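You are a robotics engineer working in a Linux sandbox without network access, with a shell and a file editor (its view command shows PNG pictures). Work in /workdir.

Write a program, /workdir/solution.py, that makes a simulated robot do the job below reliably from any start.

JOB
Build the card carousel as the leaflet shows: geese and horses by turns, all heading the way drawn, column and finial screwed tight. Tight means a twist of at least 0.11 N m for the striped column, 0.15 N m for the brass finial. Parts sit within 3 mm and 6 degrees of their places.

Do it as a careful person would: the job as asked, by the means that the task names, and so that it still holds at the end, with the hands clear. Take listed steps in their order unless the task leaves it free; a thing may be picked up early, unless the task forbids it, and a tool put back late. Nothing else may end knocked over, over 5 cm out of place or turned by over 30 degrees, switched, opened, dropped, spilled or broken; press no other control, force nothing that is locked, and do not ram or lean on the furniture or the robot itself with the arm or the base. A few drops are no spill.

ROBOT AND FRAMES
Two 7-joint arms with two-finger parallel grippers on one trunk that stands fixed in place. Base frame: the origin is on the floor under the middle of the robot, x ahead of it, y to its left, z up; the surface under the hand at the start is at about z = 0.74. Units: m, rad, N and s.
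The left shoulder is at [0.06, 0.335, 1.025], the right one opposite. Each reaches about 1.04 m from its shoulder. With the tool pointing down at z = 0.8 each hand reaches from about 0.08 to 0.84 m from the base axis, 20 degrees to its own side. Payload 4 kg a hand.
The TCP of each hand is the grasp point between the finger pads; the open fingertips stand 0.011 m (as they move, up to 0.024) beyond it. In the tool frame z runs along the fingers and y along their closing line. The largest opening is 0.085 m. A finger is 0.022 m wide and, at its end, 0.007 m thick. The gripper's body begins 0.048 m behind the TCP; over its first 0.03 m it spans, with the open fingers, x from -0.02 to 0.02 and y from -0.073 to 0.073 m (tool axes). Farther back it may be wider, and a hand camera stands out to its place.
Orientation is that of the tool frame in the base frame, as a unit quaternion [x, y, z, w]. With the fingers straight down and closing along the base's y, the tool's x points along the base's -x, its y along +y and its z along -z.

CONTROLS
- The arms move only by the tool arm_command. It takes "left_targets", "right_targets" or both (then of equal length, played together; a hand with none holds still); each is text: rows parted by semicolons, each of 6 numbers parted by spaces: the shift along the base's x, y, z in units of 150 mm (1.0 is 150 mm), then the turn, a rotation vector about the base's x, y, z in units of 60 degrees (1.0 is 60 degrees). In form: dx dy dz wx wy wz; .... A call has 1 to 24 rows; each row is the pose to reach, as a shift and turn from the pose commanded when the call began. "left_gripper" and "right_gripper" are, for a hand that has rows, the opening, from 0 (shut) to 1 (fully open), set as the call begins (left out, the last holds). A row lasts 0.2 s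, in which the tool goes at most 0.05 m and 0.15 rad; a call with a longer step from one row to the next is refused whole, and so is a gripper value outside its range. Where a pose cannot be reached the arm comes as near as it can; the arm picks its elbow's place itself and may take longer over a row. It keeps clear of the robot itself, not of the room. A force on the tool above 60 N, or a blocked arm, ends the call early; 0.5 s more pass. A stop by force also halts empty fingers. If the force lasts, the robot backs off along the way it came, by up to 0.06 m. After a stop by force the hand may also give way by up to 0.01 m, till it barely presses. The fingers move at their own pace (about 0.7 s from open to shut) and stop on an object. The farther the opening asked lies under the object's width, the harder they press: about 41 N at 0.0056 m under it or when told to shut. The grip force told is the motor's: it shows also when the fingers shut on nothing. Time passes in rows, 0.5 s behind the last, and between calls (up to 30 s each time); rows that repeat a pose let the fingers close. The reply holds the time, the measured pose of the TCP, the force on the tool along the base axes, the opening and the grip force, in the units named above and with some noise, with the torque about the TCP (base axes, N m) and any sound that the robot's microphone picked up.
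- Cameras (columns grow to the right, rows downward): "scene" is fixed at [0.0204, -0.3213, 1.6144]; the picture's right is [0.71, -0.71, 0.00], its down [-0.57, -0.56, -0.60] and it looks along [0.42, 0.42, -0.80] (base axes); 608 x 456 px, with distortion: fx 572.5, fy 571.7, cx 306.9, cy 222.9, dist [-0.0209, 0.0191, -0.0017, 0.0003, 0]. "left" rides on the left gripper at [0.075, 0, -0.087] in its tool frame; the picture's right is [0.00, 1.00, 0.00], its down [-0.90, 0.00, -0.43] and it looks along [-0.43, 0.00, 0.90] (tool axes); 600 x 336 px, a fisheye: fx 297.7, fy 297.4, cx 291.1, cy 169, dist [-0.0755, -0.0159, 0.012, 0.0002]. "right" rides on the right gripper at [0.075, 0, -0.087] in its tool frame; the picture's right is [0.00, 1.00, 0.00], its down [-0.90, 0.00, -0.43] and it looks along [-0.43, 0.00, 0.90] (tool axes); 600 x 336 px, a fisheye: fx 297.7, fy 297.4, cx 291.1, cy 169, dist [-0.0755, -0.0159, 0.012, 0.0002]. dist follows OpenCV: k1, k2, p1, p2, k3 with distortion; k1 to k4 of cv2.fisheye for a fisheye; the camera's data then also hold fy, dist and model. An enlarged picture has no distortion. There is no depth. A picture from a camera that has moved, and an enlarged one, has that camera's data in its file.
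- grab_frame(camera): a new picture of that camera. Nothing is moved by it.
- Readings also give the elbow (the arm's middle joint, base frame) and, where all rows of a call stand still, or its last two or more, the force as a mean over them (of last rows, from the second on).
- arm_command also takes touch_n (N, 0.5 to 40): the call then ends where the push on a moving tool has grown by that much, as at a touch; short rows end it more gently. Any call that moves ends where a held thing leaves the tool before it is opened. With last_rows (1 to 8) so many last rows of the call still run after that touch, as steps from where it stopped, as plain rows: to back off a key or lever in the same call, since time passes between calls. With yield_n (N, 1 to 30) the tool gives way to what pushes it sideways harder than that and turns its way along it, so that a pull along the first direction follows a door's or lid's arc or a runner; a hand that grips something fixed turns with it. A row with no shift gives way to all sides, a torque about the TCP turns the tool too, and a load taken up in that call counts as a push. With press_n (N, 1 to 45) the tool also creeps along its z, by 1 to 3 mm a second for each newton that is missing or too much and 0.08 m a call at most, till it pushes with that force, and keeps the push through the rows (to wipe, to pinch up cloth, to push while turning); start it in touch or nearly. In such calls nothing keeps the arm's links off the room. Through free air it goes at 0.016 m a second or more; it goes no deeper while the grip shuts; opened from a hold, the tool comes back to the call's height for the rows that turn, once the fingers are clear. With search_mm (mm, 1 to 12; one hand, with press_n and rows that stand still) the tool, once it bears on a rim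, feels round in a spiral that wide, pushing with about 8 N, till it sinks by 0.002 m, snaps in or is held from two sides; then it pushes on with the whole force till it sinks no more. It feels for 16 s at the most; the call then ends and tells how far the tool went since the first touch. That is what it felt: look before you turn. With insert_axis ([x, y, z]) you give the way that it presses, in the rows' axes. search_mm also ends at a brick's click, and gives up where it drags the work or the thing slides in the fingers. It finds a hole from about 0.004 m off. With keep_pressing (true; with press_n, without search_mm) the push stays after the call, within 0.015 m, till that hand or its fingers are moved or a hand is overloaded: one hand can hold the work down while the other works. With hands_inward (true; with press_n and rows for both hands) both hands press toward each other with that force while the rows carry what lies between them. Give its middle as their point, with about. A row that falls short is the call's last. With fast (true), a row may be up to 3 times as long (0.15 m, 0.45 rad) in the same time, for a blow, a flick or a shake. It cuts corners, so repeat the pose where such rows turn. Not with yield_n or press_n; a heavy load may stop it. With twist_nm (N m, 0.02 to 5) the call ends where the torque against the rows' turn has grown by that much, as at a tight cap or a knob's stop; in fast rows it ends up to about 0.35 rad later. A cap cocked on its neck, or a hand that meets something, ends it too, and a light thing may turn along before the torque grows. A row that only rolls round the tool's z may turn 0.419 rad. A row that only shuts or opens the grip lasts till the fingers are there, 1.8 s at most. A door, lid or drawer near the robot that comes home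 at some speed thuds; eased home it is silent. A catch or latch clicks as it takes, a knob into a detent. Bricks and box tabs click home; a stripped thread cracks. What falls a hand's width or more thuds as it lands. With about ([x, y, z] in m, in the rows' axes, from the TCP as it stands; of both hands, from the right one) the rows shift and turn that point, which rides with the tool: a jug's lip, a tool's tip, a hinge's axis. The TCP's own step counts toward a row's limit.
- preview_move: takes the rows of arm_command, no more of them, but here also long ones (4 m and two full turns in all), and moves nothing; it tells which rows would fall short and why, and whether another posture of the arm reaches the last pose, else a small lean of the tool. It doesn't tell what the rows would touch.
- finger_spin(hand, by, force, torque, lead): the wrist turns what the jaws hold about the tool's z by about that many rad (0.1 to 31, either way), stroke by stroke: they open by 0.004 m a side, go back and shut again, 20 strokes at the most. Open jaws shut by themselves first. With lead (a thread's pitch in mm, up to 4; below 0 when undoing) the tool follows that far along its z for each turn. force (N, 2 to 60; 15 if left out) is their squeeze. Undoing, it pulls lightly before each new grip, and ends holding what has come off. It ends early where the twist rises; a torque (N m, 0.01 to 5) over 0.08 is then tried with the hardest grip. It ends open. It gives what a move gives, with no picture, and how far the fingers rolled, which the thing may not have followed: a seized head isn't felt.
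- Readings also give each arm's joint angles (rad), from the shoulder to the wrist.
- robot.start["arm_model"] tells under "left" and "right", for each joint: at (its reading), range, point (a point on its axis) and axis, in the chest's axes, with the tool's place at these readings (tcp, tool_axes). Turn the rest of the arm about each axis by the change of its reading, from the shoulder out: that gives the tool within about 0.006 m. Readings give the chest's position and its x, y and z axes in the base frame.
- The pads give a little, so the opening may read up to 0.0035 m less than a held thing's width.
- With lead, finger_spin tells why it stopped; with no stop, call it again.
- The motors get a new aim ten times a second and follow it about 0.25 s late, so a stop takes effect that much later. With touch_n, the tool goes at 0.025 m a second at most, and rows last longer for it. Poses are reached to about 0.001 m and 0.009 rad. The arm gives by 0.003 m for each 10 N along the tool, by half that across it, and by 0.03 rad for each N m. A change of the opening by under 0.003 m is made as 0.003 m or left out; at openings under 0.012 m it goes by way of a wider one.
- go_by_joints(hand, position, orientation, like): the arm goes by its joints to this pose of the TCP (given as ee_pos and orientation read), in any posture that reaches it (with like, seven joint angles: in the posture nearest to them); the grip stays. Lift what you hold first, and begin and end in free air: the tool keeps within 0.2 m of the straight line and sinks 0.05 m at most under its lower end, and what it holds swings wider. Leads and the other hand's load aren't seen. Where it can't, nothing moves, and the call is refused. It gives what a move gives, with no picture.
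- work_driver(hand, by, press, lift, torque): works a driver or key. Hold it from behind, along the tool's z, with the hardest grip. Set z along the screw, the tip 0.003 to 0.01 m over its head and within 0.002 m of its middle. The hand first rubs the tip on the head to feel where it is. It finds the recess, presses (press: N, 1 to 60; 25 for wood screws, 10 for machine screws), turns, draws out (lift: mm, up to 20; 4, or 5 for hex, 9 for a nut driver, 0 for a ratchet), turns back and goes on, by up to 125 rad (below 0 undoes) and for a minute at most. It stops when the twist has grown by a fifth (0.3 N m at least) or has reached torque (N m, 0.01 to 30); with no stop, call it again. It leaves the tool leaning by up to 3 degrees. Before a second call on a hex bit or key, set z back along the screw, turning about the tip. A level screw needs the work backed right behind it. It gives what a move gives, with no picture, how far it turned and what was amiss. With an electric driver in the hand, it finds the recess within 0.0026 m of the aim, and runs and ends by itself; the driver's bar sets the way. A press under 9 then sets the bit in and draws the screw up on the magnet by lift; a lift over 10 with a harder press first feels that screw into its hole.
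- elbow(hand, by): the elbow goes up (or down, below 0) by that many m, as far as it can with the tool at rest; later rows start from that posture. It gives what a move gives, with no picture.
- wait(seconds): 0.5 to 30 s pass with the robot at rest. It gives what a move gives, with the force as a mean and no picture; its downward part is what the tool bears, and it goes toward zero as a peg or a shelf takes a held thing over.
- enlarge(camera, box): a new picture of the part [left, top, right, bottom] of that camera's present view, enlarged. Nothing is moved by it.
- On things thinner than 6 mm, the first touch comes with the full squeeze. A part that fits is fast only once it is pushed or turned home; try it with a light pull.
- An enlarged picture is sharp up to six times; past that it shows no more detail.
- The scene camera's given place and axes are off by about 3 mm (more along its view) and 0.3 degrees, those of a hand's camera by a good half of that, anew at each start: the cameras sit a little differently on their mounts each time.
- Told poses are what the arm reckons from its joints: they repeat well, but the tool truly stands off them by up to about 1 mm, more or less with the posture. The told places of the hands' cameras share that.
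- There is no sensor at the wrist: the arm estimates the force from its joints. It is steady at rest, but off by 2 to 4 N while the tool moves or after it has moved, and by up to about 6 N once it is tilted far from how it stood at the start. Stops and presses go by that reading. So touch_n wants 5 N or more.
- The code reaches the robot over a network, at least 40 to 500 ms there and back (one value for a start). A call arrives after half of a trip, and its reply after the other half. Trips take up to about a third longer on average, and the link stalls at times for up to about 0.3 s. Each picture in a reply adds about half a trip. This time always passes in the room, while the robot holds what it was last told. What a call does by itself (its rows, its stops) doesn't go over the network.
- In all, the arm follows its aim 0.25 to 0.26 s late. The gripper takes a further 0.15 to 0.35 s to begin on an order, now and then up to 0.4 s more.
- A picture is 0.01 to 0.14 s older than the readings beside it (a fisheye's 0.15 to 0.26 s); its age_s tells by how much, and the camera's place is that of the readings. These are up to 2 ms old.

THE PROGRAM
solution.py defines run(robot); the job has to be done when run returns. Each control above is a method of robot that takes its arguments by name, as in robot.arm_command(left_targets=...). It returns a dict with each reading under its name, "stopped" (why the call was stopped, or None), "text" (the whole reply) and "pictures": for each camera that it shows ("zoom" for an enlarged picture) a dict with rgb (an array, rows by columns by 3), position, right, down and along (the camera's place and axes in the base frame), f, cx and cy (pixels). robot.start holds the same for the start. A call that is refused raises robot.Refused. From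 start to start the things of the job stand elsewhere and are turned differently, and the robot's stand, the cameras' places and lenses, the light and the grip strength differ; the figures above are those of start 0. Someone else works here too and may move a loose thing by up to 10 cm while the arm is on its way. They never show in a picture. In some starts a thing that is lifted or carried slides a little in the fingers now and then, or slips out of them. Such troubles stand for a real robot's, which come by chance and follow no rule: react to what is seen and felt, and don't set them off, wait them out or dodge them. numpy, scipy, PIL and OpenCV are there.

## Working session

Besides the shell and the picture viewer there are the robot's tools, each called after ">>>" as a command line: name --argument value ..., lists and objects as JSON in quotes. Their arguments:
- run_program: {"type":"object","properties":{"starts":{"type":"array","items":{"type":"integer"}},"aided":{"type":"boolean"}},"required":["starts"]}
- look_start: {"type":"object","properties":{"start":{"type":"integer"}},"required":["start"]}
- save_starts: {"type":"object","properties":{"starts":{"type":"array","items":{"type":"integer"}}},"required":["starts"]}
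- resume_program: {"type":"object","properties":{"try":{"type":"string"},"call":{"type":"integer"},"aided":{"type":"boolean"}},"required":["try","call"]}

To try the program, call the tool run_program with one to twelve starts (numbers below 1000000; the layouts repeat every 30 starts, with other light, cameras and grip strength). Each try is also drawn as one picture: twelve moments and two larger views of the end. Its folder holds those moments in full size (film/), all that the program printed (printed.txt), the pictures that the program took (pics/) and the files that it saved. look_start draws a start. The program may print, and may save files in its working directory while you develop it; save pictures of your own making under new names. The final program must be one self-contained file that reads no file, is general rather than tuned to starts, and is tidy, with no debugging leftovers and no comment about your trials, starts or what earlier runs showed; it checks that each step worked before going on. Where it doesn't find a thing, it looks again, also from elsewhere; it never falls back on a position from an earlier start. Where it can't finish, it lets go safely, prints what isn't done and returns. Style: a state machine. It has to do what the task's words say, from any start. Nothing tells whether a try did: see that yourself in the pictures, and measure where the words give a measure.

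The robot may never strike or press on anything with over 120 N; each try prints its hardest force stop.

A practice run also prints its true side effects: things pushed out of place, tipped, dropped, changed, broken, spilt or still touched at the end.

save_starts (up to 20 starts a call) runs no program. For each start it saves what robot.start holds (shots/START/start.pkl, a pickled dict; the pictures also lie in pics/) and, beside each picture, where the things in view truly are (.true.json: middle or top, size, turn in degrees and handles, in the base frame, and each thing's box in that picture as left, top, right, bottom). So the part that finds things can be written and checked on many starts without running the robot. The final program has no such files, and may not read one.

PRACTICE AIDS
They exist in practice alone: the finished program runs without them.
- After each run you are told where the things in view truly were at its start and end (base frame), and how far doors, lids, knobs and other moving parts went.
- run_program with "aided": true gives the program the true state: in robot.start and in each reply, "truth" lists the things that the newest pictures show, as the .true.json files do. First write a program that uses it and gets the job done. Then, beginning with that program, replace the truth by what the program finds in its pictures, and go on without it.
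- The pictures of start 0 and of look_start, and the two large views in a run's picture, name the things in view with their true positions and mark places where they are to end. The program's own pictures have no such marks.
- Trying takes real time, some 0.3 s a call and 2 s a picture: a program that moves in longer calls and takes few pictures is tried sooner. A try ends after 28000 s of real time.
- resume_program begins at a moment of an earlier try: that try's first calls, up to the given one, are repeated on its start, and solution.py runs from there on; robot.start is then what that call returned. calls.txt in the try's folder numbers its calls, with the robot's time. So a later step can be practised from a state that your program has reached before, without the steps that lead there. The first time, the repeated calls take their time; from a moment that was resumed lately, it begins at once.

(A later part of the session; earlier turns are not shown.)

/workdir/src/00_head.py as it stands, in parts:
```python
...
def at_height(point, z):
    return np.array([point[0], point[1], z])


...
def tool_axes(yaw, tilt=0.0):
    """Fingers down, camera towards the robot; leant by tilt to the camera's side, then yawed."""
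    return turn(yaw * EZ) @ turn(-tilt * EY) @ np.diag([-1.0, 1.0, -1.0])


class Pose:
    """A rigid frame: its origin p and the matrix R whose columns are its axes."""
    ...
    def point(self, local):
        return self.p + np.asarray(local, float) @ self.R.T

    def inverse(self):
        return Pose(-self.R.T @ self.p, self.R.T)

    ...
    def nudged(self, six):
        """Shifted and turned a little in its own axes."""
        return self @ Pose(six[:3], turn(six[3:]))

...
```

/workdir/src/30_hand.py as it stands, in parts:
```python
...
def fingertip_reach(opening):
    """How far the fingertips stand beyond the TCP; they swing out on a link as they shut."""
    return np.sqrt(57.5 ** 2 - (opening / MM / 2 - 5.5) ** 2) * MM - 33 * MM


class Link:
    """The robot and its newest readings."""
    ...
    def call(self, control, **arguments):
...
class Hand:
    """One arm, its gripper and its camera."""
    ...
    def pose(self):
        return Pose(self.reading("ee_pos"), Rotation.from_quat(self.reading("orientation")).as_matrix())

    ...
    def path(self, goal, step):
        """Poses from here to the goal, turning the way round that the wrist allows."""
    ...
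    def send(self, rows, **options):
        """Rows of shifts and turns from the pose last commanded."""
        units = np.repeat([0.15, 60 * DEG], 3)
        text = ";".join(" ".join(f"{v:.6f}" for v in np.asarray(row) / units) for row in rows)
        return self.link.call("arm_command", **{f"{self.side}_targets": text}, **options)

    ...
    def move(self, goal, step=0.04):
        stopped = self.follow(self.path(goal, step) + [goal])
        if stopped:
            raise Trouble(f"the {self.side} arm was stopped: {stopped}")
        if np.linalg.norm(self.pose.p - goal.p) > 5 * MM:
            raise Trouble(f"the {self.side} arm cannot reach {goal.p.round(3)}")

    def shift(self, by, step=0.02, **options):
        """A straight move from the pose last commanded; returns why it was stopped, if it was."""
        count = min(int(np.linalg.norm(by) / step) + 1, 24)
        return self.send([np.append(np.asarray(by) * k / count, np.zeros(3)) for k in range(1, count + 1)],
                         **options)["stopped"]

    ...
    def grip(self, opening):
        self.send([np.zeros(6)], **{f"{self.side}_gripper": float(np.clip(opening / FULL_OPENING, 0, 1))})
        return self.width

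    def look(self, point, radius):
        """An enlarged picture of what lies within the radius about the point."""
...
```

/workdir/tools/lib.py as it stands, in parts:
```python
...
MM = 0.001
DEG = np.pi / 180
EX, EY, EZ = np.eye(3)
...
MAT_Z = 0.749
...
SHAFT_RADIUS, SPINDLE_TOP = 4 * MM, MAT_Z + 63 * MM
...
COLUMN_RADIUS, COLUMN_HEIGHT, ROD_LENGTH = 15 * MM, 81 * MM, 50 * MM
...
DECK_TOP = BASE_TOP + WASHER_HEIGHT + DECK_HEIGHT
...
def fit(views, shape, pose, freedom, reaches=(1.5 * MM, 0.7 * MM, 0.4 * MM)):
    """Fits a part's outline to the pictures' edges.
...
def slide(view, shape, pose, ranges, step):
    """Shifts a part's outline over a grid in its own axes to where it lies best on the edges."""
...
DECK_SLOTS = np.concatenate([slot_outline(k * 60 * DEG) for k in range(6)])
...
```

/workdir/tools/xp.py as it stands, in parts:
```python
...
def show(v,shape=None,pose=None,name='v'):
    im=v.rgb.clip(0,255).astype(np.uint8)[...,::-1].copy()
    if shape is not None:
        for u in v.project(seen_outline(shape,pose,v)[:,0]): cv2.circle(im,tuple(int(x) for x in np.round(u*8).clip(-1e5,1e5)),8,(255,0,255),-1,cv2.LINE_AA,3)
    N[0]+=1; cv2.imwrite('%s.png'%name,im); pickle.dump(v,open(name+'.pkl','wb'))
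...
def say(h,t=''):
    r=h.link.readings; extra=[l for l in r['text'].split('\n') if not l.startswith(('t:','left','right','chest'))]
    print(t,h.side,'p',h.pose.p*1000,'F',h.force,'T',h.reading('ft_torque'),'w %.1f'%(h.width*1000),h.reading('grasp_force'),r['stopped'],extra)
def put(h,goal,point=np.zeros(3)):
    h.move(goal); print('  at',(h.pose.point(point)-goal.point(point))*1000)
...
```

```bash
cd /workdir; grep -n enlarge runs/010_start13/calls.txt | tail -8 | tr '\n' ';'; cat >> tools/xp.py <<'E'
def resume(robot):
    out=pickle.load(open('/workdir/out/cal.pkl','rb'))
    if 'pictures' not in robot.start or 'left' not in robot.start['pictures']:
        pass
    link=Link(robot); lens=pickle.load(open('/workdir/shots/0/start.pkl','rb'))['pictures']
    keep=dict(robot.start.get('pictures',{})); robot.start['pictures']=lens
    if 't' not in robot.start: link.call('wait',seconds=0.5)
    L=Hand(link,'left'); R=Hand(link,'right')
    L.mount_error=out['left'][1]; R.mount_error=out['right'][1]
    return link,L,R,out
E
cat > solution.py <<'E'
import sys; sys.path.insert(0,'/workdir/tools')
from xp import *
def run(robot):
    link,L,R,out=resume(robot); T=out['T']; B=out['left'][0]; A=tool_axes(45*DEG)
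    C=Pose(at_height(T['column'],MAT_Z+COLUMN_HEIGHT))
    L.move(Pose(C.p+0.1*EZ,A)); v=L.look(C.p-0.015*EZ,0.05)
    C,s=slide(v,column_shape,C,(6*MM,6*MM,0),MM); C,q=fit([v],column_shape,C,[2*MM]*2+[0]*4); print('col',C.p*1000,s,q)
    put(L,Pose(C.p+(fingertip_reach(0.03)-15*MM)*EZ,A)); L.grip(0.0); say(L,'grip')
    held=L.pose.inverse()@C
    L.shift(0.075*EZ)
    foot=held.point(-COLUMN_HEIGHT*EZ)
    put(L,Pose(at_height(B,SPINDLE_TOP+4*MM)-A@foot,A),foot); say(L)
    L.shift(-0.02*EZ,touch_n=6); print('foot',L.pose.point(foot)*1000); say(L,'TOUCH')
    for i in range(5):
        r=link.call('finger_spin',hand='left',by=8,force=30,lead=1.25); say(L,'spin')
        v=L.look(B+0.03*EZ,0.08); D=Pose(at_height(B,DECK_TOP)); 
        D,s=max((slide(v,lambda e:DECK_SLOTS,D.nudged([0,0,0,0,0,a*DEG]),(3*MM,3*MM,0),MM) for a in range(-30,30,1)),key=lambda r:r[1]); print('deck',D.p*1000,D.yaw/DEG)
        if r['stopped']: break
    L.move(Pose(L.pose.p,tool_axes(200*DEG))); L.grip(0)
    for k in range(40):
        L.send([[0,0,0,0,0,-0.03*i] for i in (1,2,2,2,2)],press_n=15)
        print(k,'yaw %.1f'%(L.pose.yaw/DEG),end=' '); say(L)
    v=L.look(B+0.03*EZ,0.08); show(v,None,None,'end')
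E
```

```text
34:34 73.4 s enlarge;39:39 80.9 s enlarge;44:44 88.4 s enlarge;46:46 91.3 s enlarge;51:51 100.0 s enlarge;56:56 108.0 s enlarge;58:58 110.6 s enlarge;130:130 274.7 s enlarge;
```

```bash
cd /workdir && ls && cat solution.py && cat tools/xp.py
```

```text
out
pics
runs
shots
solution.py
src
start0
tools
import sys; sys.path.insert(0,'/workdir/tools')
from xp import *
def run(robot):
    link,L,R,out=resume(robot); T=out['T']; B=out['left'][0]; A=tool_axes(45*DEG)
    C=Pose(at_height(T['column'],MAT_Z+COLUMN_HEIGHT))
    L.move(Pose(C.p+0.1*EZ,A)); v=L.look(C.p-0.015*EZ,0.05)
    C,s=slide(v,column_shape,C,(6*MM,6*MM,0),MM); C,q=fit([v],column_shape,C,[2*MM]*2+[0]*4); print('col',C.p*1000,s,q)
    put(L,Pose(C.p+(fingertip_reach(0.03)-15*MM)*EZ,A)); L.grip(0.0); say(L,'grip')
    held=L.pose.inverse()@C
    L.shift(0.075*EZ)
    foot=held.point(-COLUMN_HEIGHT*EZ)
    put(L,Pose(at_height(B,SPINDLE_TOP+4*MM)-A@foot,A),foot); say(L)
    L.shift(-0.02*EZ,touch_n=6); print('foot',L.pose.point(foot)*1000); say(L,'TOUCH')
    for i in range(5):
        r=link.call('finger_spin',hand='left',by=8,force=30,lead=1.25); say(L,'spin')
        v=L.look(B+0.03*EZ,0.08); D=Pose(at_height(B,DECK_TOP)); 
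        D,s=max((slide(v,lambda e:DECK_SLOTS,D.nudged([0,0,0,0,0,a*DEG]),(3*MM,3*MM,0),MM) for a in range(-30,30,1)),key=lambda r:r[1]); print('deck',D.p*1000,D.yaw/DEG)
        if r['stopped']: break
    L.move(Pose(L.pose.p,tool_axes(200*DEG))); L.grip(0)
    for k in range(40):
        L.send([[0,0,0,0,0,-0.03*i] for i in (1,2,2,2,2)],press_n=15)
        print(k,'yaw %.1f'%(L.pose.yaw/DEG),end=' '); say(L)
    v=L.look(B+0.03*EZ,0.08); show(v,None,None,'end')
# experiment helpers
from lib import *
import lib, pickle
np.set_printoptions(precision=2,suppress=True,linewidth=170)
N=[0]
def show(v,shape=None,pose=None,name='v'):
    im=v.rgb.clip(0,255).astype(np.uint8)[...,::-1].copy()
    if shape is not None:
        for u in v.project(seen_outline(shape,pose,v)[:,0]): cv2.circle(im,tuple(int(x) for x in np.round(u*8).clip(-1e5,1e5)),8,(255,0,255),-1,cv2.LINE_AA,3)
    N[0]+=1; cv2.imwrite('%s.png'%name,im); pickle.dump(v,open(name+'.pkl','wb'))
def things(r):
    T={}
    for t in r['truth']: T.setdefault(t['name'].split()[-1],[]).append(np.array(t['centre']))
    return {k:v[0] if len(v)==1 else v for k,v in T.items()}
def say(h,t=''):
    r=h.link.readings; extra=[l for l in r['text'].split('\n') if not l.startswith(('t:','left','right','chest'))]
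    print(t,h.side,'p',h.pose.p*1000,'F',h.force,'T',h.reading('ft_torque'),'w %.1f'%(h.width*1000),h.reading('grasp_force'),r['stopped'],extra)
def put(h,goal,point=np.zeros(3)):
    h.move(goal); print('  at',(h.pose.point(point)-goal.point(point))*1000)
def calib(h,B,shape,z,rad):
    vs=[];ps=[]; toward=bearing(B.p-SHOULDER[h.side])
    for i,(yaw,tilt,zz) in enumerate([(40,0,.11),(90,25,.11),(140,0,.22),(200,0,.11),(260,25,.11),(310,0,.2)]):
        h.move(Pose(B.p+zz*EZ,tool_axes(toward+h.sense*yaw*DEG,tilt*DEG)))
        v=h.look(B.p,rad); p,s=slide(v,shape,B,(6*MM,6*MM,3*MM),MM); p,q=fit([v],shape,p,[3*MM,3*MM,3*MM,.3*DEG,.3*DEG,2*DEG])
        vs.append(v); ps.append(p)
    b=h.calibrate(vs,shape,ps,z); print('cal',h.side,b.p*1000,h.mount_error*1000,h.calibration_misfit)
    print(np.array([(fit([v],shape,b,[3*MM,3*MM,3*MM,0,0,0])[0].p-b.p)*1000 for v in vs]).T)
    return b
def find_deck(h,D,r=40):
    v=h.look(D.p,0.07+r*MM)
    D,s=slide(v,deck_shape,D,(r*MM,r*MM,0),2*MM)
    D,s=max((slide(v,deck_shape,D.nudged([0,0,0,0,0,a*DEG]),(2*MM,2*MM,0),MM) for a in range(-30,30,2)),key=lambda r:r[1])
    D,q=fit([v],deck_shape,D,[2*MM]*3+[.3*DEG,.3*DEG,2*DEG]); print('deck',D.p*1000,D.yaw/DEG,s,q); return D,v
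def resume(robot):
    out=pickle.load(open('/workdir/out/cal.pkl','rb'))
    if 'pictures' not in robot.start or 'left' not in robot.start['pictures']:
        pass
    link=Link(robot); lens=pickle.load(open('/workdir/shots/0/start.pkl','rb'))['pictures']
    keep=dict(robot.start.get('pictures',{})); robot.start['pictures']=lens
    if 't' not in robot.start: link.call('wait',seconds=0.5)
    L=Hand(link,'left'); R=Hand(link,'right')
    L.mount_error=out['left'][1]; R.mount_error=out['right'][1]
    return link,L,R,out
```

```bash
cd /workdir && cat src/00_head.py src/10_vision.py src/20_shapes.py src/30_hand.py; cat tools/build.sh
```

```text
"""Builds the card carousel of the leaflet with two arms and their hand cameras.

Lengths are in metres and angles in radians, in the robot's base frame.
"""
import cv2
import numpy as np
from scipy.ndimage import gaussian_filter1d
from scipy.optimize import least_squares
from scipy.spatial.transform import Rotation

MM = 0.001
DEG = np.pi / 180
EX, EY, EZ = np.eye(3)

# The workplace.
TABLE_Z = 0.740
MAT_Z = 0.749

# The kit.
BASE_RADIUS, BASE_TOP, BASE_BEVEL = 76 * MM, MAT_Z + 20 * MM, 2 * MM
SHAFT_RADIUS, SPINDLE_TOP = 4 * MM, MAT_Z + 63 * MM
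BORE_RADIUS = 4.5 * MM
WASHER_RADIUS, WASHER_HEIGHT, WASHER_PEG_TOP = 16 * MM, 4 * MM, MAT_Z + 12 * MM
DECK_RADIUS, DECK_HEIGHT = 70 * MM, 10 * MM
DECK_HUB_RADIUS, DECK_HUB_HEIGHT = 15 * MM, 16 * MM
SLOT_CIRCLE, SLOT_LENGTH, SLOT_WIDTH = 52 * MM, 14.6 * MM, 3.3 * MM
COLUMN_RADIUS, COLUMN_HEIGHT, ROD_LENGTH = 15 * MM, 81 * MM, 50 * MM
CANOPY_RADIUS, CANOPY_RIM, CANOPY_HEIGHT = 78 * MM, 6 * MM, 48 * MM
CANOPY_HUB_RADIUS, CANOPY_HUB_HEIGHT = 12 * MM, 14 * MM
FINIAL_RADIUS, FINIAL_WAIST, FINIAL_HEIGHT = 12 * MM, 14 * MM, 27 * MM
FINIAL_TOP_RADIUS, FINIAL_BORE = 7 * MM, 2.75 * MM
DECK_TOP = BASE_TOP + WASHER_HEIGHT + DECK_HEIGHT

# The robot.
SHOULDER = {"left": np.array([0.06, 0.335, 1.025]), "right": np.array([0.06, -0.335, 1.025])}
UPPER_ARM, FOREARM, WRIST_TO_TCP = 0.4207, 0.3144, 0.3095
FULL_OPENING = 85 * MM
CAMERA_IN_TOOL = np.array([0.075, 0.0, -0.0877])
CAMERA_AXES = np.array([[0, 1, 0], [-0.9028, 0, -0.43], [-0.43, 0, 0.9028]]).T


class Trouble(Exception):
    """A step did not work out."""


# ---------------------------------------------------------------- geometry

def unit(v):
    return np.asarray(v, float) / np.linalg.norm(v, axis=-1, keepdims=True)


def heading(angle):
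    """The level unit vector at this angle from the base's x."""
    return np.array([np.cos(angle), np.sin(angle), 0.0])


def bearing(v):
    return np.arctan2(v[1], v[0])


def wrap(angle, period=2 * np.pi):
    return (angle + period / 2) % period - period / 2


def angle_about(axis, a, b):
    """The angle from a to b, both square to the axis."""
    return np.arctan2(np.cross(a, b) @ axis, a @ b)


def at_height(point, z):
    return np.array([point[0], point[1], z])


def turn(vector):
    """The rotation matrix of a rotation vector."""
    return cv2.Rodrigues(np.asarray(vector, float))[0]


def turn_vector(matrix):
    return Rotation.from_matrix(matrix).as_rotvec()


def turn_onto(a, b):
    """The least rotation that takes direction a to direction b."""
    axis = np.cross(unit(a), unit(b))
    sine = np.linalg.norm(axis)
    return turn(axis / max(sine, 1e-12) * np.arctan2(sine, unit(a) @ unit(b)))


def tool_axes(yaw, tilt=0.0):
    """Fingers down, camera towards the robot; leant by tilt to the camera's side, then yawed."""
    return turn(yaw * EZ) @ turn(-tilt * EY) @ np.diag([-1.0, 1.0, -1.0])


class Pose:
    """A rigid frame: its origin p and the matrix R whose columns are its axes."""

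    def __init__(self, p, R=np.eye(3)):
        self.p, self.R = np.array(p, float), np.array(R, float)

    def __matmul__(self, other):
        return Pose(self.point(other.p), self.R @ other.R)

    def point(self, local):
        return self.p + np.asarray(local, float) @ self.R.T

    def inverse(self):
        return Pose(-self.R.T @ self.p, self.R.T)

    def shifted(self, by):
        return Pose(self.p + by, self.R)

    def nudged(self, six):
        """Shifted and turned a little in its own axes."""
        return self @ Pose(six[:3], turn(six[3:]))

    @property
    def lean(self):
        return np.arccos(np.clip(self.R[2, 2], -1, 1))

    @property
    def yaw(self):
        return bearing(self.R[:, 0])


# ---------------------------------------------------------------- pictures

class View:
    """An enlarged (so undistorted) picture, with the pose of its camera."""

    def __init__(self, picture, mount_error):
        self.rgb = picture["rgb"].astype(np.float32)
        axes = np.array([picture["right"], picture["down"], picture["along"]]).T
        self.told = Pose(picture["position"], Rotation.from_matrix(axes).as_matrix())
        self.f = picture["f"]
        self.middle = np.array([picture["cx"], picture["cy"]])
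        self.set_mount(mount_error)

    def set_mount(self, mount_error):
        self.camera = self.told.nudged(mount_error)
        self.eye = self.camera.p

    def project(self, points):
        local = (np.asarray(points) - self.eye) @ self.camera.R
        return self.f * local[..., :2] / np.maximum(local[..., 2:], 1e-3) + self.middle

    def on_level(self, pixel, z):
        ray = self.camera.R @ np.append((np.asarray(pixel) - self.middle) / self.f, 1.0)
        return self.eye + ray * (z - self.eye[2]) / ray[2]

    def pixels_per_metre(self, point):
        return self.f / max((point - self.eye) @ self.camera.R[:, 2], 1e-3)

    def sample(self, pixels, image=None):
        """The values at these pixels; NaN outside the picture."""
        image = self.rgb if image is None else image
        flat = np.asarray(pixels, np.float32).reshape(-1, 2)
        padded = np.pad(flat, ((0, -len(flat) % 1024), (0, 0))).reshape(-1, 1024, 2)
        values = cv2.remap(image, padded, None, cv2.INTER_LINEAR, borderValue=(np.nan,) * 4)
        return values.reshape((-1,) + image.shape[2:])[:len(flat)].reshape(np.shape(pixels)[:-1] + image.shape[2:])

    def colours(self, points):
        return self.sample(self.project(points))


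# ---------------------------------------------------------------- outlines
# An outline is an array (n, 2, 3): points on the edges of a part, each with its edge's direction.

def arc(centre, radius, count, start=0.0, end=2 * np.pi):
    angle = start + (np.arange(count) + 0.5) * (end - start) / count
    outward = np.stack([np.cos(angle), np.sin(angle), 0 * angle], 1)
    return np.stack([np.asarray(centre) + radius * outward, np.cross(EZ, outward)], 1)


def line(a, b, count):
    a, b = np.asarray(a, float), np.asarray(b, float)
    share = (np.arange(count)[:, None] + 0.5) / count
    return np.stack([a + share * (b - a), np.tile(unit(b - a), (count, 1))], 1)


def flanks(eye, radius, low, high, count, top_radius=None):
    """The two sides of a cylinder or cone about z, as seen from the eye."""
    top_radius = radius if top_radius is None else top_radius
    slope = (top_radius - radius) / (high - low)
    spread = np.arccos(np.clip((radius + slope * (eye[2] - low)) / np.hypot(eye[0], eye[1]), -1, 1))
    sides = [heading(bearing(eye) + sign * spread) for sign in (-1, 1)]
    return np.concatenate([line(radius * side + low * EZ, top_radius * side + high * EZ, count) for side in sides])


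def facing_arc(eye, z, radius, count, far=False, half_span=75 * DEG):
    """The part of a circle about z that is nearest to the eye, or farthest from it."""
    middle = bearing(eye) + (np.pi if far else 0.0)
    return arc(z * EZ, radius, count, middle - half_span, middle + half_span)


def placed(outline, pose):
    return np.stack([pose.point(outline[:, 0]), outline[:, 1] @ pose.R.T], 1)


def seen_outline(shape, pose, view):
    """shape(eye) gives a part's visible outline in its own frame, for an eye in that frame."""
    return placed(shape(pose.inverse().point(view.eye)), pose)


def image_normals(view, outline):
    pixels = view.project(outline[:, 0])
    along = unit(view.project(outline[:, 0] + 1e-4 * outline[:, 1]) - pixels + 1e-12)
    return pixels, along, np.stack([along[:, 1], -along[:, 0]], 1)


class Edges:
    """For each point of an outline, the picture's edge that lies across it within reach (pixels)."""

    def __init__(self, view, outline, reach):
        pixels, along, self.normals = image_normals(view, outline)
        steps = np.arange(-reach - 2.5, reach + 2.51, 0.5)
        grid = (pixels[:, None, None] + steps[:, None, None] * self.normals[:, None, None]
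                + np.array([-1.5, 0, 1.5])[:, None] * along[:, None, None])
        profile = np.sqrt(view.sample(grid).mean(2) + 8)
        slope = np.linalg.norm(gaussian_filter1d(profile, 2, axis=1, order=1), axis=2)[:, 4:-4]
        steps = steps[4:-4]
        self.in_view = np.isfinite(slope).all(1)
        slope = np.nan_to_num(slope)
        peak = (slope[:, 1:-1] >= slope[:, :-2]) & (slope[:, 1:-1] > slope[:, 2:])
        merit = peak * np.minimum(slope[:, 1:-1], 0.5) * (1 - 0.5 * (steps[1:-1] / reach) ** 2)
        best, rows = merit.argmax(1) + 1, np.arange(len(pixels))
        before, top, after = (slope[rows, best + k] for k in (-1, 0, 1))
        offset = steps[best] + 0.25 * (before - after) / np.minimum(before - 2 * top + after, -1e-9)
        self.found = self.in_view & peak.any(1) & (top > 0.05)
        self.pixels = pixels + np.where(self.found, offset, 0)[:, None] * self.normals

    def misfit(self, view, outline):
        return ((view.project(outline[:, 0]) - self.pixels) * self.normals).sum(1)[self.found]


def fit(views, shape, pose, freedom, reaches=(1.5 * MM, 0.7 * MM, 0.4 * MM)):
    """Fits a part's outline to the pictures' edges.

    freedom holds how far the pose may be off, as three shifts and three turns in its own axes.
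    Returns the pose and the share of the outline that has an edge on it.
    """
    freedom = np.asarray(freedom, float)
    free = freedom > 0

    def posed(values):
        six = np.zeros(6)
        six[free] = values * freedom[free]
        return pose.nudged(six)

    def misfits(values):
        now = posed(values)
        return np.concatenate([e.misfit(v, seen_outline(shape, now, v)) for v, e in zip(views, edges)])

    values = np.zeros(free.sum())
    for reach in reaches:
        spans = [max(2.0, np.ceil(reach * v.pixels_per_metre(pose.p))) for v in views]
        edges = [Edges(v, seen_outline(shape, posed(values), v), span) for v, span in zip(views, spans)]
        scale = max(0.5, 0.2 * min(spans))
        values = least_squares(lambda x: np.append(misfits(x) / scale, x), values, loss="cauchy", max_nfev=25).x
    allowed = max(0.8, 0.15 * MM * views[0].pixels_per_metre(pose.p))
    points = sum(len(e.found) for e in edges)
    in_view = max(sum(e.in_view.sum() for e in edges), 0.6 * points)
    return posed(values), (np.abs(misfits(values)) < allowed).sum() / in_view


def slide(view, shape, pose, ranges, step):
    """Shifts a part's outline over a grid in its own axes to where it lies best on the edges."""
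    blur = max(1.0, 0.5 * step * view.pixels_per_metre(pose.p))
    smooth = cv2.GaussianBlur(np.sqrt(view.rgb + 8), (0, 0), blur)
    across, down = (cv2.Sobel(smooth, cv2.CV_32F, dx, 1 - dx) * blur / 8 for dx in (1, 0))
    outline = seen_outline(shape, pose, view)
    normals = image_normals(view, outline)[2]
    axes = [np.arange(-round(r / step), round(r / step) + 1) * step for r in ranges]
    shifts = np.stack(np.meshgrid(*axes), -1).reshape(-1, 3) @ pose.R.T
    pixels = view.project(outline[:, 0] + shifts[:, None])
    slope = view.sample(pixels, across) * normals[:, :1] + view.sample(pixels, down) * normals[:, 1:]
    strength = np.nan_to_num(np.linalg.norm(slope, axis=2))
    score = (strength / (strength + 0.4)).mean(1)
    return pose.shifted(shifts[score.argmax()]), score.max()


# ---------------------------------------------------------------- the parts' shapes

def base_shape(eye):
    """Origin: the middle of the base's top."""
    return arc(-BASE_BEVEL * EZ, BASE_RADIUS, 120)


def washer_shape(eye):
    """Origin: the middle of its top."""
    return np.concatenate([arc((0, 0, 0), WASHER_RADIUS, 40), arc((0, 0, 0), BORE_RADIUS, 16)])


def slot_outline(angle):
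    out, along = heading(angle), heading(angle + np.pi / 2)
    middle = SLOT_CIRCLE * out
    sides = [line(middle + s * SLOT_WIDTH / 2 * out - 6 * MM * along,
                  middle + s * SLOT_WIDTH / 2 * out + 6 * MM * along, 4) for s in (-1, 1)]
    ends = [line(middle + s * SLOT_LENGTH / 2 * along - MM * out,
                 middle + s * SLOT_LENGTH / 2 * along + MM * out, 2) for s in (-1, 1)]
    return np.concatenate(sides + ends)


DECK_SLOTS = np.concatenate([slot_outline(k * 60 * DEG) for k in range(6)])


def deck_shape(eye):
    """Origin: the middle of the plate's top; x points to a slot."""
    hub = DECK_HUB_HEIGHT * EZ
    return np.concatenate([arc((0, 0, 0), DECK_RADIUS, 60), DECK_SLOTS,
                           arc(hub, DECK_HUB_RADIUS, 24), arc(hub, BORE_RADIUS, 16)])


def canopy_shape(eye):
    """Origin: the middle of the hub's top."""
    return np.concatenate([arc((0, 0, CANOPY_RIM - CANOPY_HEIGHT), CANOPY_RADIUS, 60),
                           arc((0, 0, 0), CANOPY_HUB_RADIUS, 24), arc((0, 0, 0), BORE_RADIUS, 16)])


def column_shape(eye):
    """Origin: the middle of the striped body's top; z runs along the rod."""
    return np.concatenate([flanks(eye, COLUMN_RADIUS, -COLUMN_HEIGHT, 0, 16),
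                           flanks(eye, SHAFT_RADIUS, 3 * MM, ROD_LENGTH - 2 * MM, 12),
                           facing_arc(eye, 0, COLUMN_RADIUS, 12),
                           facing_arc(eye, -COLUMN_HEIGHT, COLUMN_RADIUS, 12)])


def finial_shape(eye):
    """Origin: the middle of its top."""
    waist = FINIAL_WAIST - FINIAL_HEIGHT
    return np.concatenate([arc((0, 0, 0), FINIAL_TOP_RADIUS, 20), arc((0, 0, 0), FINIAL_BORE, 16),
                           flanks(eye, FINIAL_RADIUS, -FINIAL_HEIGHT, waist, 4),
                           facing_arc(eye, -FINIAL_HEIGHT, FINIAL_RADIUS, 12)])


# ---------------------------------------------------------------- the hands

def fingertip_reach(opening):
    """How far the fingertips stand beyond the TCP; they swing out on a link as they shut."""
    return np.sqrt(57.5 ** 2 - (opening / MM / 2 - 5.5) ** 2) * MM - 33 * MM


class Link:
    """The robot and its newest readings."""

    def __init__(self, robot):
        self.robot = robot
        self.readings = robot.start

    def call(self, control, **arguments):
        try:
            reply = getattr(self.robot, control)(**arguments)
        except self.robot.Refused as refusal:
            raise Trouble(f"{control} was refused: {refusal}") from None
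        if "t" in reply:
            self.readings = reply
        return reply


class Hand:
    """One arm, its gripper and its camera."""

    def __init__(self, link, side):
        self.link, self.side = link, side
        self.lens = link.robot.start["pictures"][side]
        self.mount_error = np.zeros(6)
        self.sense = 1 if side == "left" else -1

    def reading(self, name):
        return np.array(self.link.readings[f"{self.side}_{name}"])

    @property
    def pose(self):
        return Pose(self.reading("ee_pos"), Rotation.from_quat(self.reading("orientation")).as_matrix())

    @property
    def width(self):
        return float(self.reading("width"))

    @property
    def force(self):
        return self.reading("ft_force")

    def posture(self, pose):
        """With the elbow up: the arm's stretch, and the wrist's swivel, bend and roll at this pose."""
        z = pose.R[:, 2]
        span = pose.p - WRIST_TO_TCP * z - SHOULDER[self.side]
        stretch, side = np.linalg.norm(span), unit(np.cross(EZ, span))
        raised = np.arccos(np.clip((UPPER_ARM ** 2 + stretch ** 2 - FOREARM ** 2) / (2 * UPPER_ARM * stretch), -1, 1))
        forearm = unit(span - UPPER_ARM * turn(-raised * side) @ unit(span))
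        hinge = unit(np.cross(forearm, z))
        return (stretch, angle_about(forearm, side, hinge), np.arccos(forearm @ z),
                angle_about(z, hinge, -pose.R[:, 1]))

    def strain(self, pose):
        """How awkward a pose is for the arm; under 1 it is reached with ease."""
        stretch, swivel, bend, roll = self.posture(pose)
        return max(abs(stretch - 0.505) / 0.215, abs(swivel) / 2.0, abs(bend - 1.15) / 0.75, abs(roll) / 2.8)

    def path(self, goal, step):
        """Poses from here to the goal, turning the way round that the wrist allows."""
        start = self.pose
        first, last = bearing(start.R[:, 1]), bearing(goal.R[:, 1])
        level = turn(-first * EZ) @ start.R
        lean = turn_vector(turn(-last * EZ) @ goal.R @ level.T)
        for swing in sorted(wrap(last - first) + 2 * np.pi * np.array([-1, 0, 1]), key=abs)[:2]:
            count = int(max(np.linalg.norm(goal.p - start.p) / step, (abs(swing) + np.linalg.norm(lean)) / 0.13)) + 1
            poses = [Pose(start.p + s * (goal.p - start.p), turn((first + s * swing) * EZ) @ turn(s * lean) @ level)
                     for s in np.arange(count + 1) / count]
            rolls = np.unwrap([self.sense * self.reading("joint angles")[6]] + [self.posture(p)[3] for p in poses])
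            if abs(rolls[-1]) < np.pi or (abs(swing) < 20 * DEG and abs(rolls[-1]) < np.pi + 0.3):
                break
        return poses[1:]

    def send(self, rows, **options):
        """Rows of shifts and turns from the pose last commanded."""
        units = np.repeat([0.15, 60 * DEG], 3)
        text = ";".join(" ".join(f"{v:.6f}" for v in np.asarray(row) / units) for row in rows)
        return self.link.call("arm_command", **{f"{self.side}_targets": text}, **options)

    def follow(self, poses, **options):
        """Goes through the poses; returns why it was stopped, if it was."""
        for k in range(0, len(poses), 20):
            here = self.pose
            rows = [np.append(p.p - here.p, turn_vector(p.R @ here.R.T)) for p in poses[k:k + 20]]
            stopped = self.send(rows, **options)["stopped"]
            if stopped:
                return stopped
        return None

    def move(self, goal, step=0.04):
        stopped = self.follow(self.path(goal, step) + [goal])
        if stopped:
            raise Trouble(f"the {self.side} arm was stopped: {stopped}")
        if np.linalg.norm(self.pose.p - goal.p) > 5 * MM:
            raise Trouble(f"the {self.side} arm cannot reach {goal.p.round(3)}")

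    def shift(self, by, step=0.02, **options):
        """A straight move from the pose last commanded; returns why it was stopped, if it was."""
        count = min(int(np.linalg.norm(by) / step) + 1, 24)
        return self.send([np.append(np.asarray(by) * k / count, np.zeros(3)) for k in range(1, count + 1)],
                         **options)["stopped"]

    def settle(self, goal, point=np.zeros(3), within=0.15 * MM):
        """Small corrections, until a point (in tool axes) is where the goal puts it."""
        for _ in range(8):
            here = self.pose
            off, askew = goal.point(point) - here.point(point), turn_vector(goal.R @ here.R.T)
            if np.linalg.norm(off[:2]) < within and abs(off[2]) < 3 * within and np.linalg.norm(askew) < 0.3 * DEG:
                break
            if np.linalg.norm(askew) < 0.3 * DEG:
                askew = np.zeros(3)
            self.send([np.append(off - np.cross(askew, here.R @ point), askew)] * 2)

    def grip(self, opening):
        self.send([np.zeros(6)], **{f"{self.side}_gripper": float(np.clip(opening / FULL_OPENING, 0, 1))})
        return self.width

    def look(self, point, radius):
        """An enlarged picture of what lies within the radius about the point."""
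        local = (self.pose @ Pose(CAMERA_IN_TOOL, CAMERA_AXES)).inverse().point(point)
        angle = np.arctan2(np.hypot(local[0], local[1]), local[2])
        bent = angle * (1 + np.polyval(np.append(self.lens["dist"][::-1], 0), angle ** 2))
        middle = self.lens["f"] * bent * unit(local[:2] + 1e-9) + [self.lens["cx"], self.lens["cy"]]
        size = np.array(self.lens["rgb"].shape[1::-1])
        half = np.clip(self.lens["f"] * np.arctan(radius / np.linalg.norm(local)), 40, size.min() / 2)
        middle = np.clip(middle, half, size - half)
        box = [int(round(v)) for v in (*(middle - half), *(middle + half))]
        return View(self.link.call("enlarge", camera=self.side, box=box)["pictures"]["zoom"], self.mount_error)

    def calibrate(self, views, shape, poses, height):
        """Finds how the camera truly sits on its mount, from views of one fixed part.

        poses are that part's poses as fitted in each view; returns its true pose.
        """
        edges = [Edges(v, seen_outline(shape, p, v), 3) for v, p in zip(views, poses)]
        start = Pose(at_height(np.mean([p.p for p in poses], 0), height), turn(poses[0].yaw * EZ))
        spread = np.array([2 * MM] * 3 + [0.12 * DEG] * 3 + [10 * MM, 10 * MM, 0.1 * MM, 0.03 * DEG, 0.03 * DEG, DEG])

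        def misfits(values):
            pose = start.nudged(values[6:] * spread[6:])
            for view in views:
                view.set_mount(values[:6] * spread[:6])
            return np.concatenate([e.misfit(v, seen_outline(shape, pose, v)) for v, e in zip(views, edges)])

        values = least_squares(lambda x: np.append(np.arctan(misfits(x) / 3), x), np.zeros(12)).x
        self.calibration_misfit = np.median(np.abs(misfits(values)))
        self.mount_error = values[:6] * spread[:6]
        return start.nudged(values[6:] * spread[6:])
#!/bin/bash
# build.sh -> lib.py (all of src/)
cd /workdir; cat src/*.py > tools/lib.py; python3 -c "import sys; sys.path.insert(0,'tools'); import lib"
```

>>> resume_program --try "010_start13" --call 56

```text
start 13: the program ran to its end; ended at 308 s after 56 calls; force stops 0; side effects: cr column is still touched; picture: runs/011_start13/film.png
truly, at the start (base frame, m): carousel base middle [0.467, -0.12, 0.78], turned -90.0 degrees; plastic washer middle [0.302, 0.016, 0.759], turned -90.0 degrees; carousel deck middle [0.289, 0.139, 0.762], turned -161.0 degrees; carousel goose middle [0.441, -0.275, 0.801], turned -90.0 degrees; carousel horse middle [0.441, -0.35, 0.801], turned -90.0 degrees; carousel goose middle [0.521, -0.425, 0.801], turned -90.0 degrees; carousel horse middle [0.521, -0.275, 0.801], turned -90.0 degrees; carousel goose middle [0.521, -0.35, 0.801], turned -90.0 degrees; carousel horse middle [0.441, -0.425, 0.801], turned -90.0 degrees; striped canopy middle [0.495, 0.145, 0.773], turned -90.0 degrees; pennant flag middle [0.331, -0.372, 0.777], turned -90.0 degrees; striped column middle [0.507, 0.015, 0.814], turned -90.0 degrees; brass finial middle [0.325,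 -0.162, 0.762], turned 128.0 degrees; carousel project board middle [0.412, -0.12, 0.751], turned -90.0 degrees; carousel leaflet middle [0.757, -0.12, 0.873], turned -88.0 degrees; scalloped mount middle [0.573, -0.665, 0.799], turned -90.0 degrees
truly, at the end (base frame, m): carousel base middle [0.467, -0.122, 0.78], turned -115.0 degrees; plastic washer middle [0.468, -0.122, 0.771], turned -133.0 degrees; carousel deck middle [0.467, -0.122, 0.786], turned 174.0 degrees; carousel goose middle [0.441, -0.275, 0.801], turned -90.0 degrees; carousel horse middle [0.441, -0.35, 0.801], turned -90.0 degrees; carousel goose middle [0.521, -0.425, 0.801], turned -90.0 degrees; carousel horse middle [0.521, -0.275, 0.801], turned -90.0 degrees; carousel goose middle [0.521, -0.35, 0.801], turned -90.0 degrees; carousel horse middle [0.441, -0.425, 0.801], turned -90.0 degrees; striped canopy middle [0.495, 0.145, 0.773], turned -90.0 degrees; pennant flag middle [0.331, -0.373, 0.777], turned -90.0 degrees; striped column middle [0.467, -0.122, 0.865], turned -115.0 degrees; brass finial middle [0.325, -0.162, 0.762], turned 128.0 degrees; carousel project board middle [0.412, -0.12, 0.751], turned -90.0 degrees; carousel leaflet middle [0.757, -0.12, 0.873], turned -88.0 degrees; tree layer middle [0.526, -0.665, 0.799], turned -90.0 degrees
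6 yaw -37.4  left p [ 466.9 -121.3  882.5] F [-0.9  2.  15.6] T [0.09 0.05 0.51] w 29.6 19.9 None []
17 yaw -40.9  left p [ 467.2 -121.7  882.5] F [-1.4  1.5 13.4] T [-0.23 -0.13  0.51] w 29.9 19.8 None []
18 yaw -44.4  left p [ 467.6 -121.7  882.8] F [-1.1  2.9 15. ] T [-0.2  -0.02  0.43] w 29.9 19.9 None []
19 yaw -47.6  left p [ 467.7 -121.9  882.8] F [-0.8 -0.1 14.1] T [-0.15 -0.03  0.47] w 29.9 20.0 None []
20 yaw -51.4  left p [ 467.6 -122.   882.8] F [-2.3  1.6 16.3] T [-0.08 -0.09  0.43] w 29.6 19.7 None []
21 yaw -54.9  left p [ 467.6 -121.9  882.8] F [-2.6  0.5 15.7] T [ 0.26 -0.13  0.38] w 29.6 19.5 None []
22 yaw -58.2  left p [ 467.6 -121.9  882.9] F [-3.   0.5 15.3] T [ 0.32 -0.26  0.41] w 29.6 20.1 None []
23 yaw -61.3  left p [ 467.6 -122.1  882.9] F [-0.8  0.  15.3] T [0.09 0.01 0.57] w 29.6 19.9 None []
24 yaw -65.1  left p [ 467.5 -122.2  882.8] F [-1.2  0.2 15.2] T [-0.02 -0.11  0.49] w 29.9 19.8 None []
25 yaw -68.5  left p [ 467.2 -122.3  882.9] F [-0.6 -1.4 14.8] T [0.16 0.06 0.39] w 29.9 19.7 None []
26 yaw -72.2  left p [ 467.1 -122.2  882.9] F [-1.1  1.  15.4] T [0.15 0.11 0.45] w 29.9 20.2 None []
27 yaw -75.3  left p [ 467.1 -122.2  882.9] F [-0.2  0.7 14.6] T [0.19 0.17 0.44] w 29.6 19.9 None []
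28 yaw -78.7  left p [ 467.  -122.3  882.9] F [-1.   0.8 16.1] T [0.23 0.22 0.45] w 29.6 19.4 None []
29 yaw -81.9  left p [ 467.  -122.5  882.9] F [ 0.   1.5 15.9] T [0.03 0.2  0.47] w 29.6 20.0 None []
30 yaw -85.5  left p [ 467.  -122.6  882.9] F [ 0.1  0.1 15.3] T [-0.08  0.33  0.52] w 29.6 19.8 None []
31 yaw -89.0  left p [ 466.9 -122.4  882.9] F [ 0.9  0.3 15. ] T [0.11 0.29 0.42] w 29.9 20.1 None []
32 yaw -92.7  left p [ 466.9 -122.5  882.9] F [-0.8 -0.1 15.5] T [-0.03  0.02  0.44] w 29.9 19.8 None []
33 yaw -96.2  left p [ 466.8 -122.3  882.9] F [-0.3  0.6 15.1] T [-0.09  0.02  0.45] w 29.9 19.6 None []
34 yaw -99.4  left p [ 466.8 -122.4  882.9] F [-1.6  0.5 15.4] T [-0.07 -0.16  0.36] w 29.6 20.1 None []
35 yaw -102.9  left p [ 466.8 -122.5  882.9] F [-1.2  0.  15.2] T [-0.07  0.07  0.35] w 29.3 20.0 None []
36 yaw -106.3  left p [ 466.7 -122.5  882.9] F [-2.5  0.4 15.4] T [-0.14 -0.13  0.43] w 29.6 19.9 None []
37 yaw -109.7  left p [ 466.6 -122.6  882.8] F [-2.2  0.  14.6] T [ 0.1  -0.18  0.48] w 29.6 19.4 None []
38 yaw -113.3  left p [ 466.6 -122.6  882.8] F [-2.5  0.6 15.4] T [ 0.05 -0.3   0.44] w 29.9 19.6 None []
39 yaw -116.9  left p [ 466.6 -122.4  882.8] F [-1.7 -0.6 14.8] T [ 0.22 -0.23  0.29] w 29.9 19.4 None []
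```

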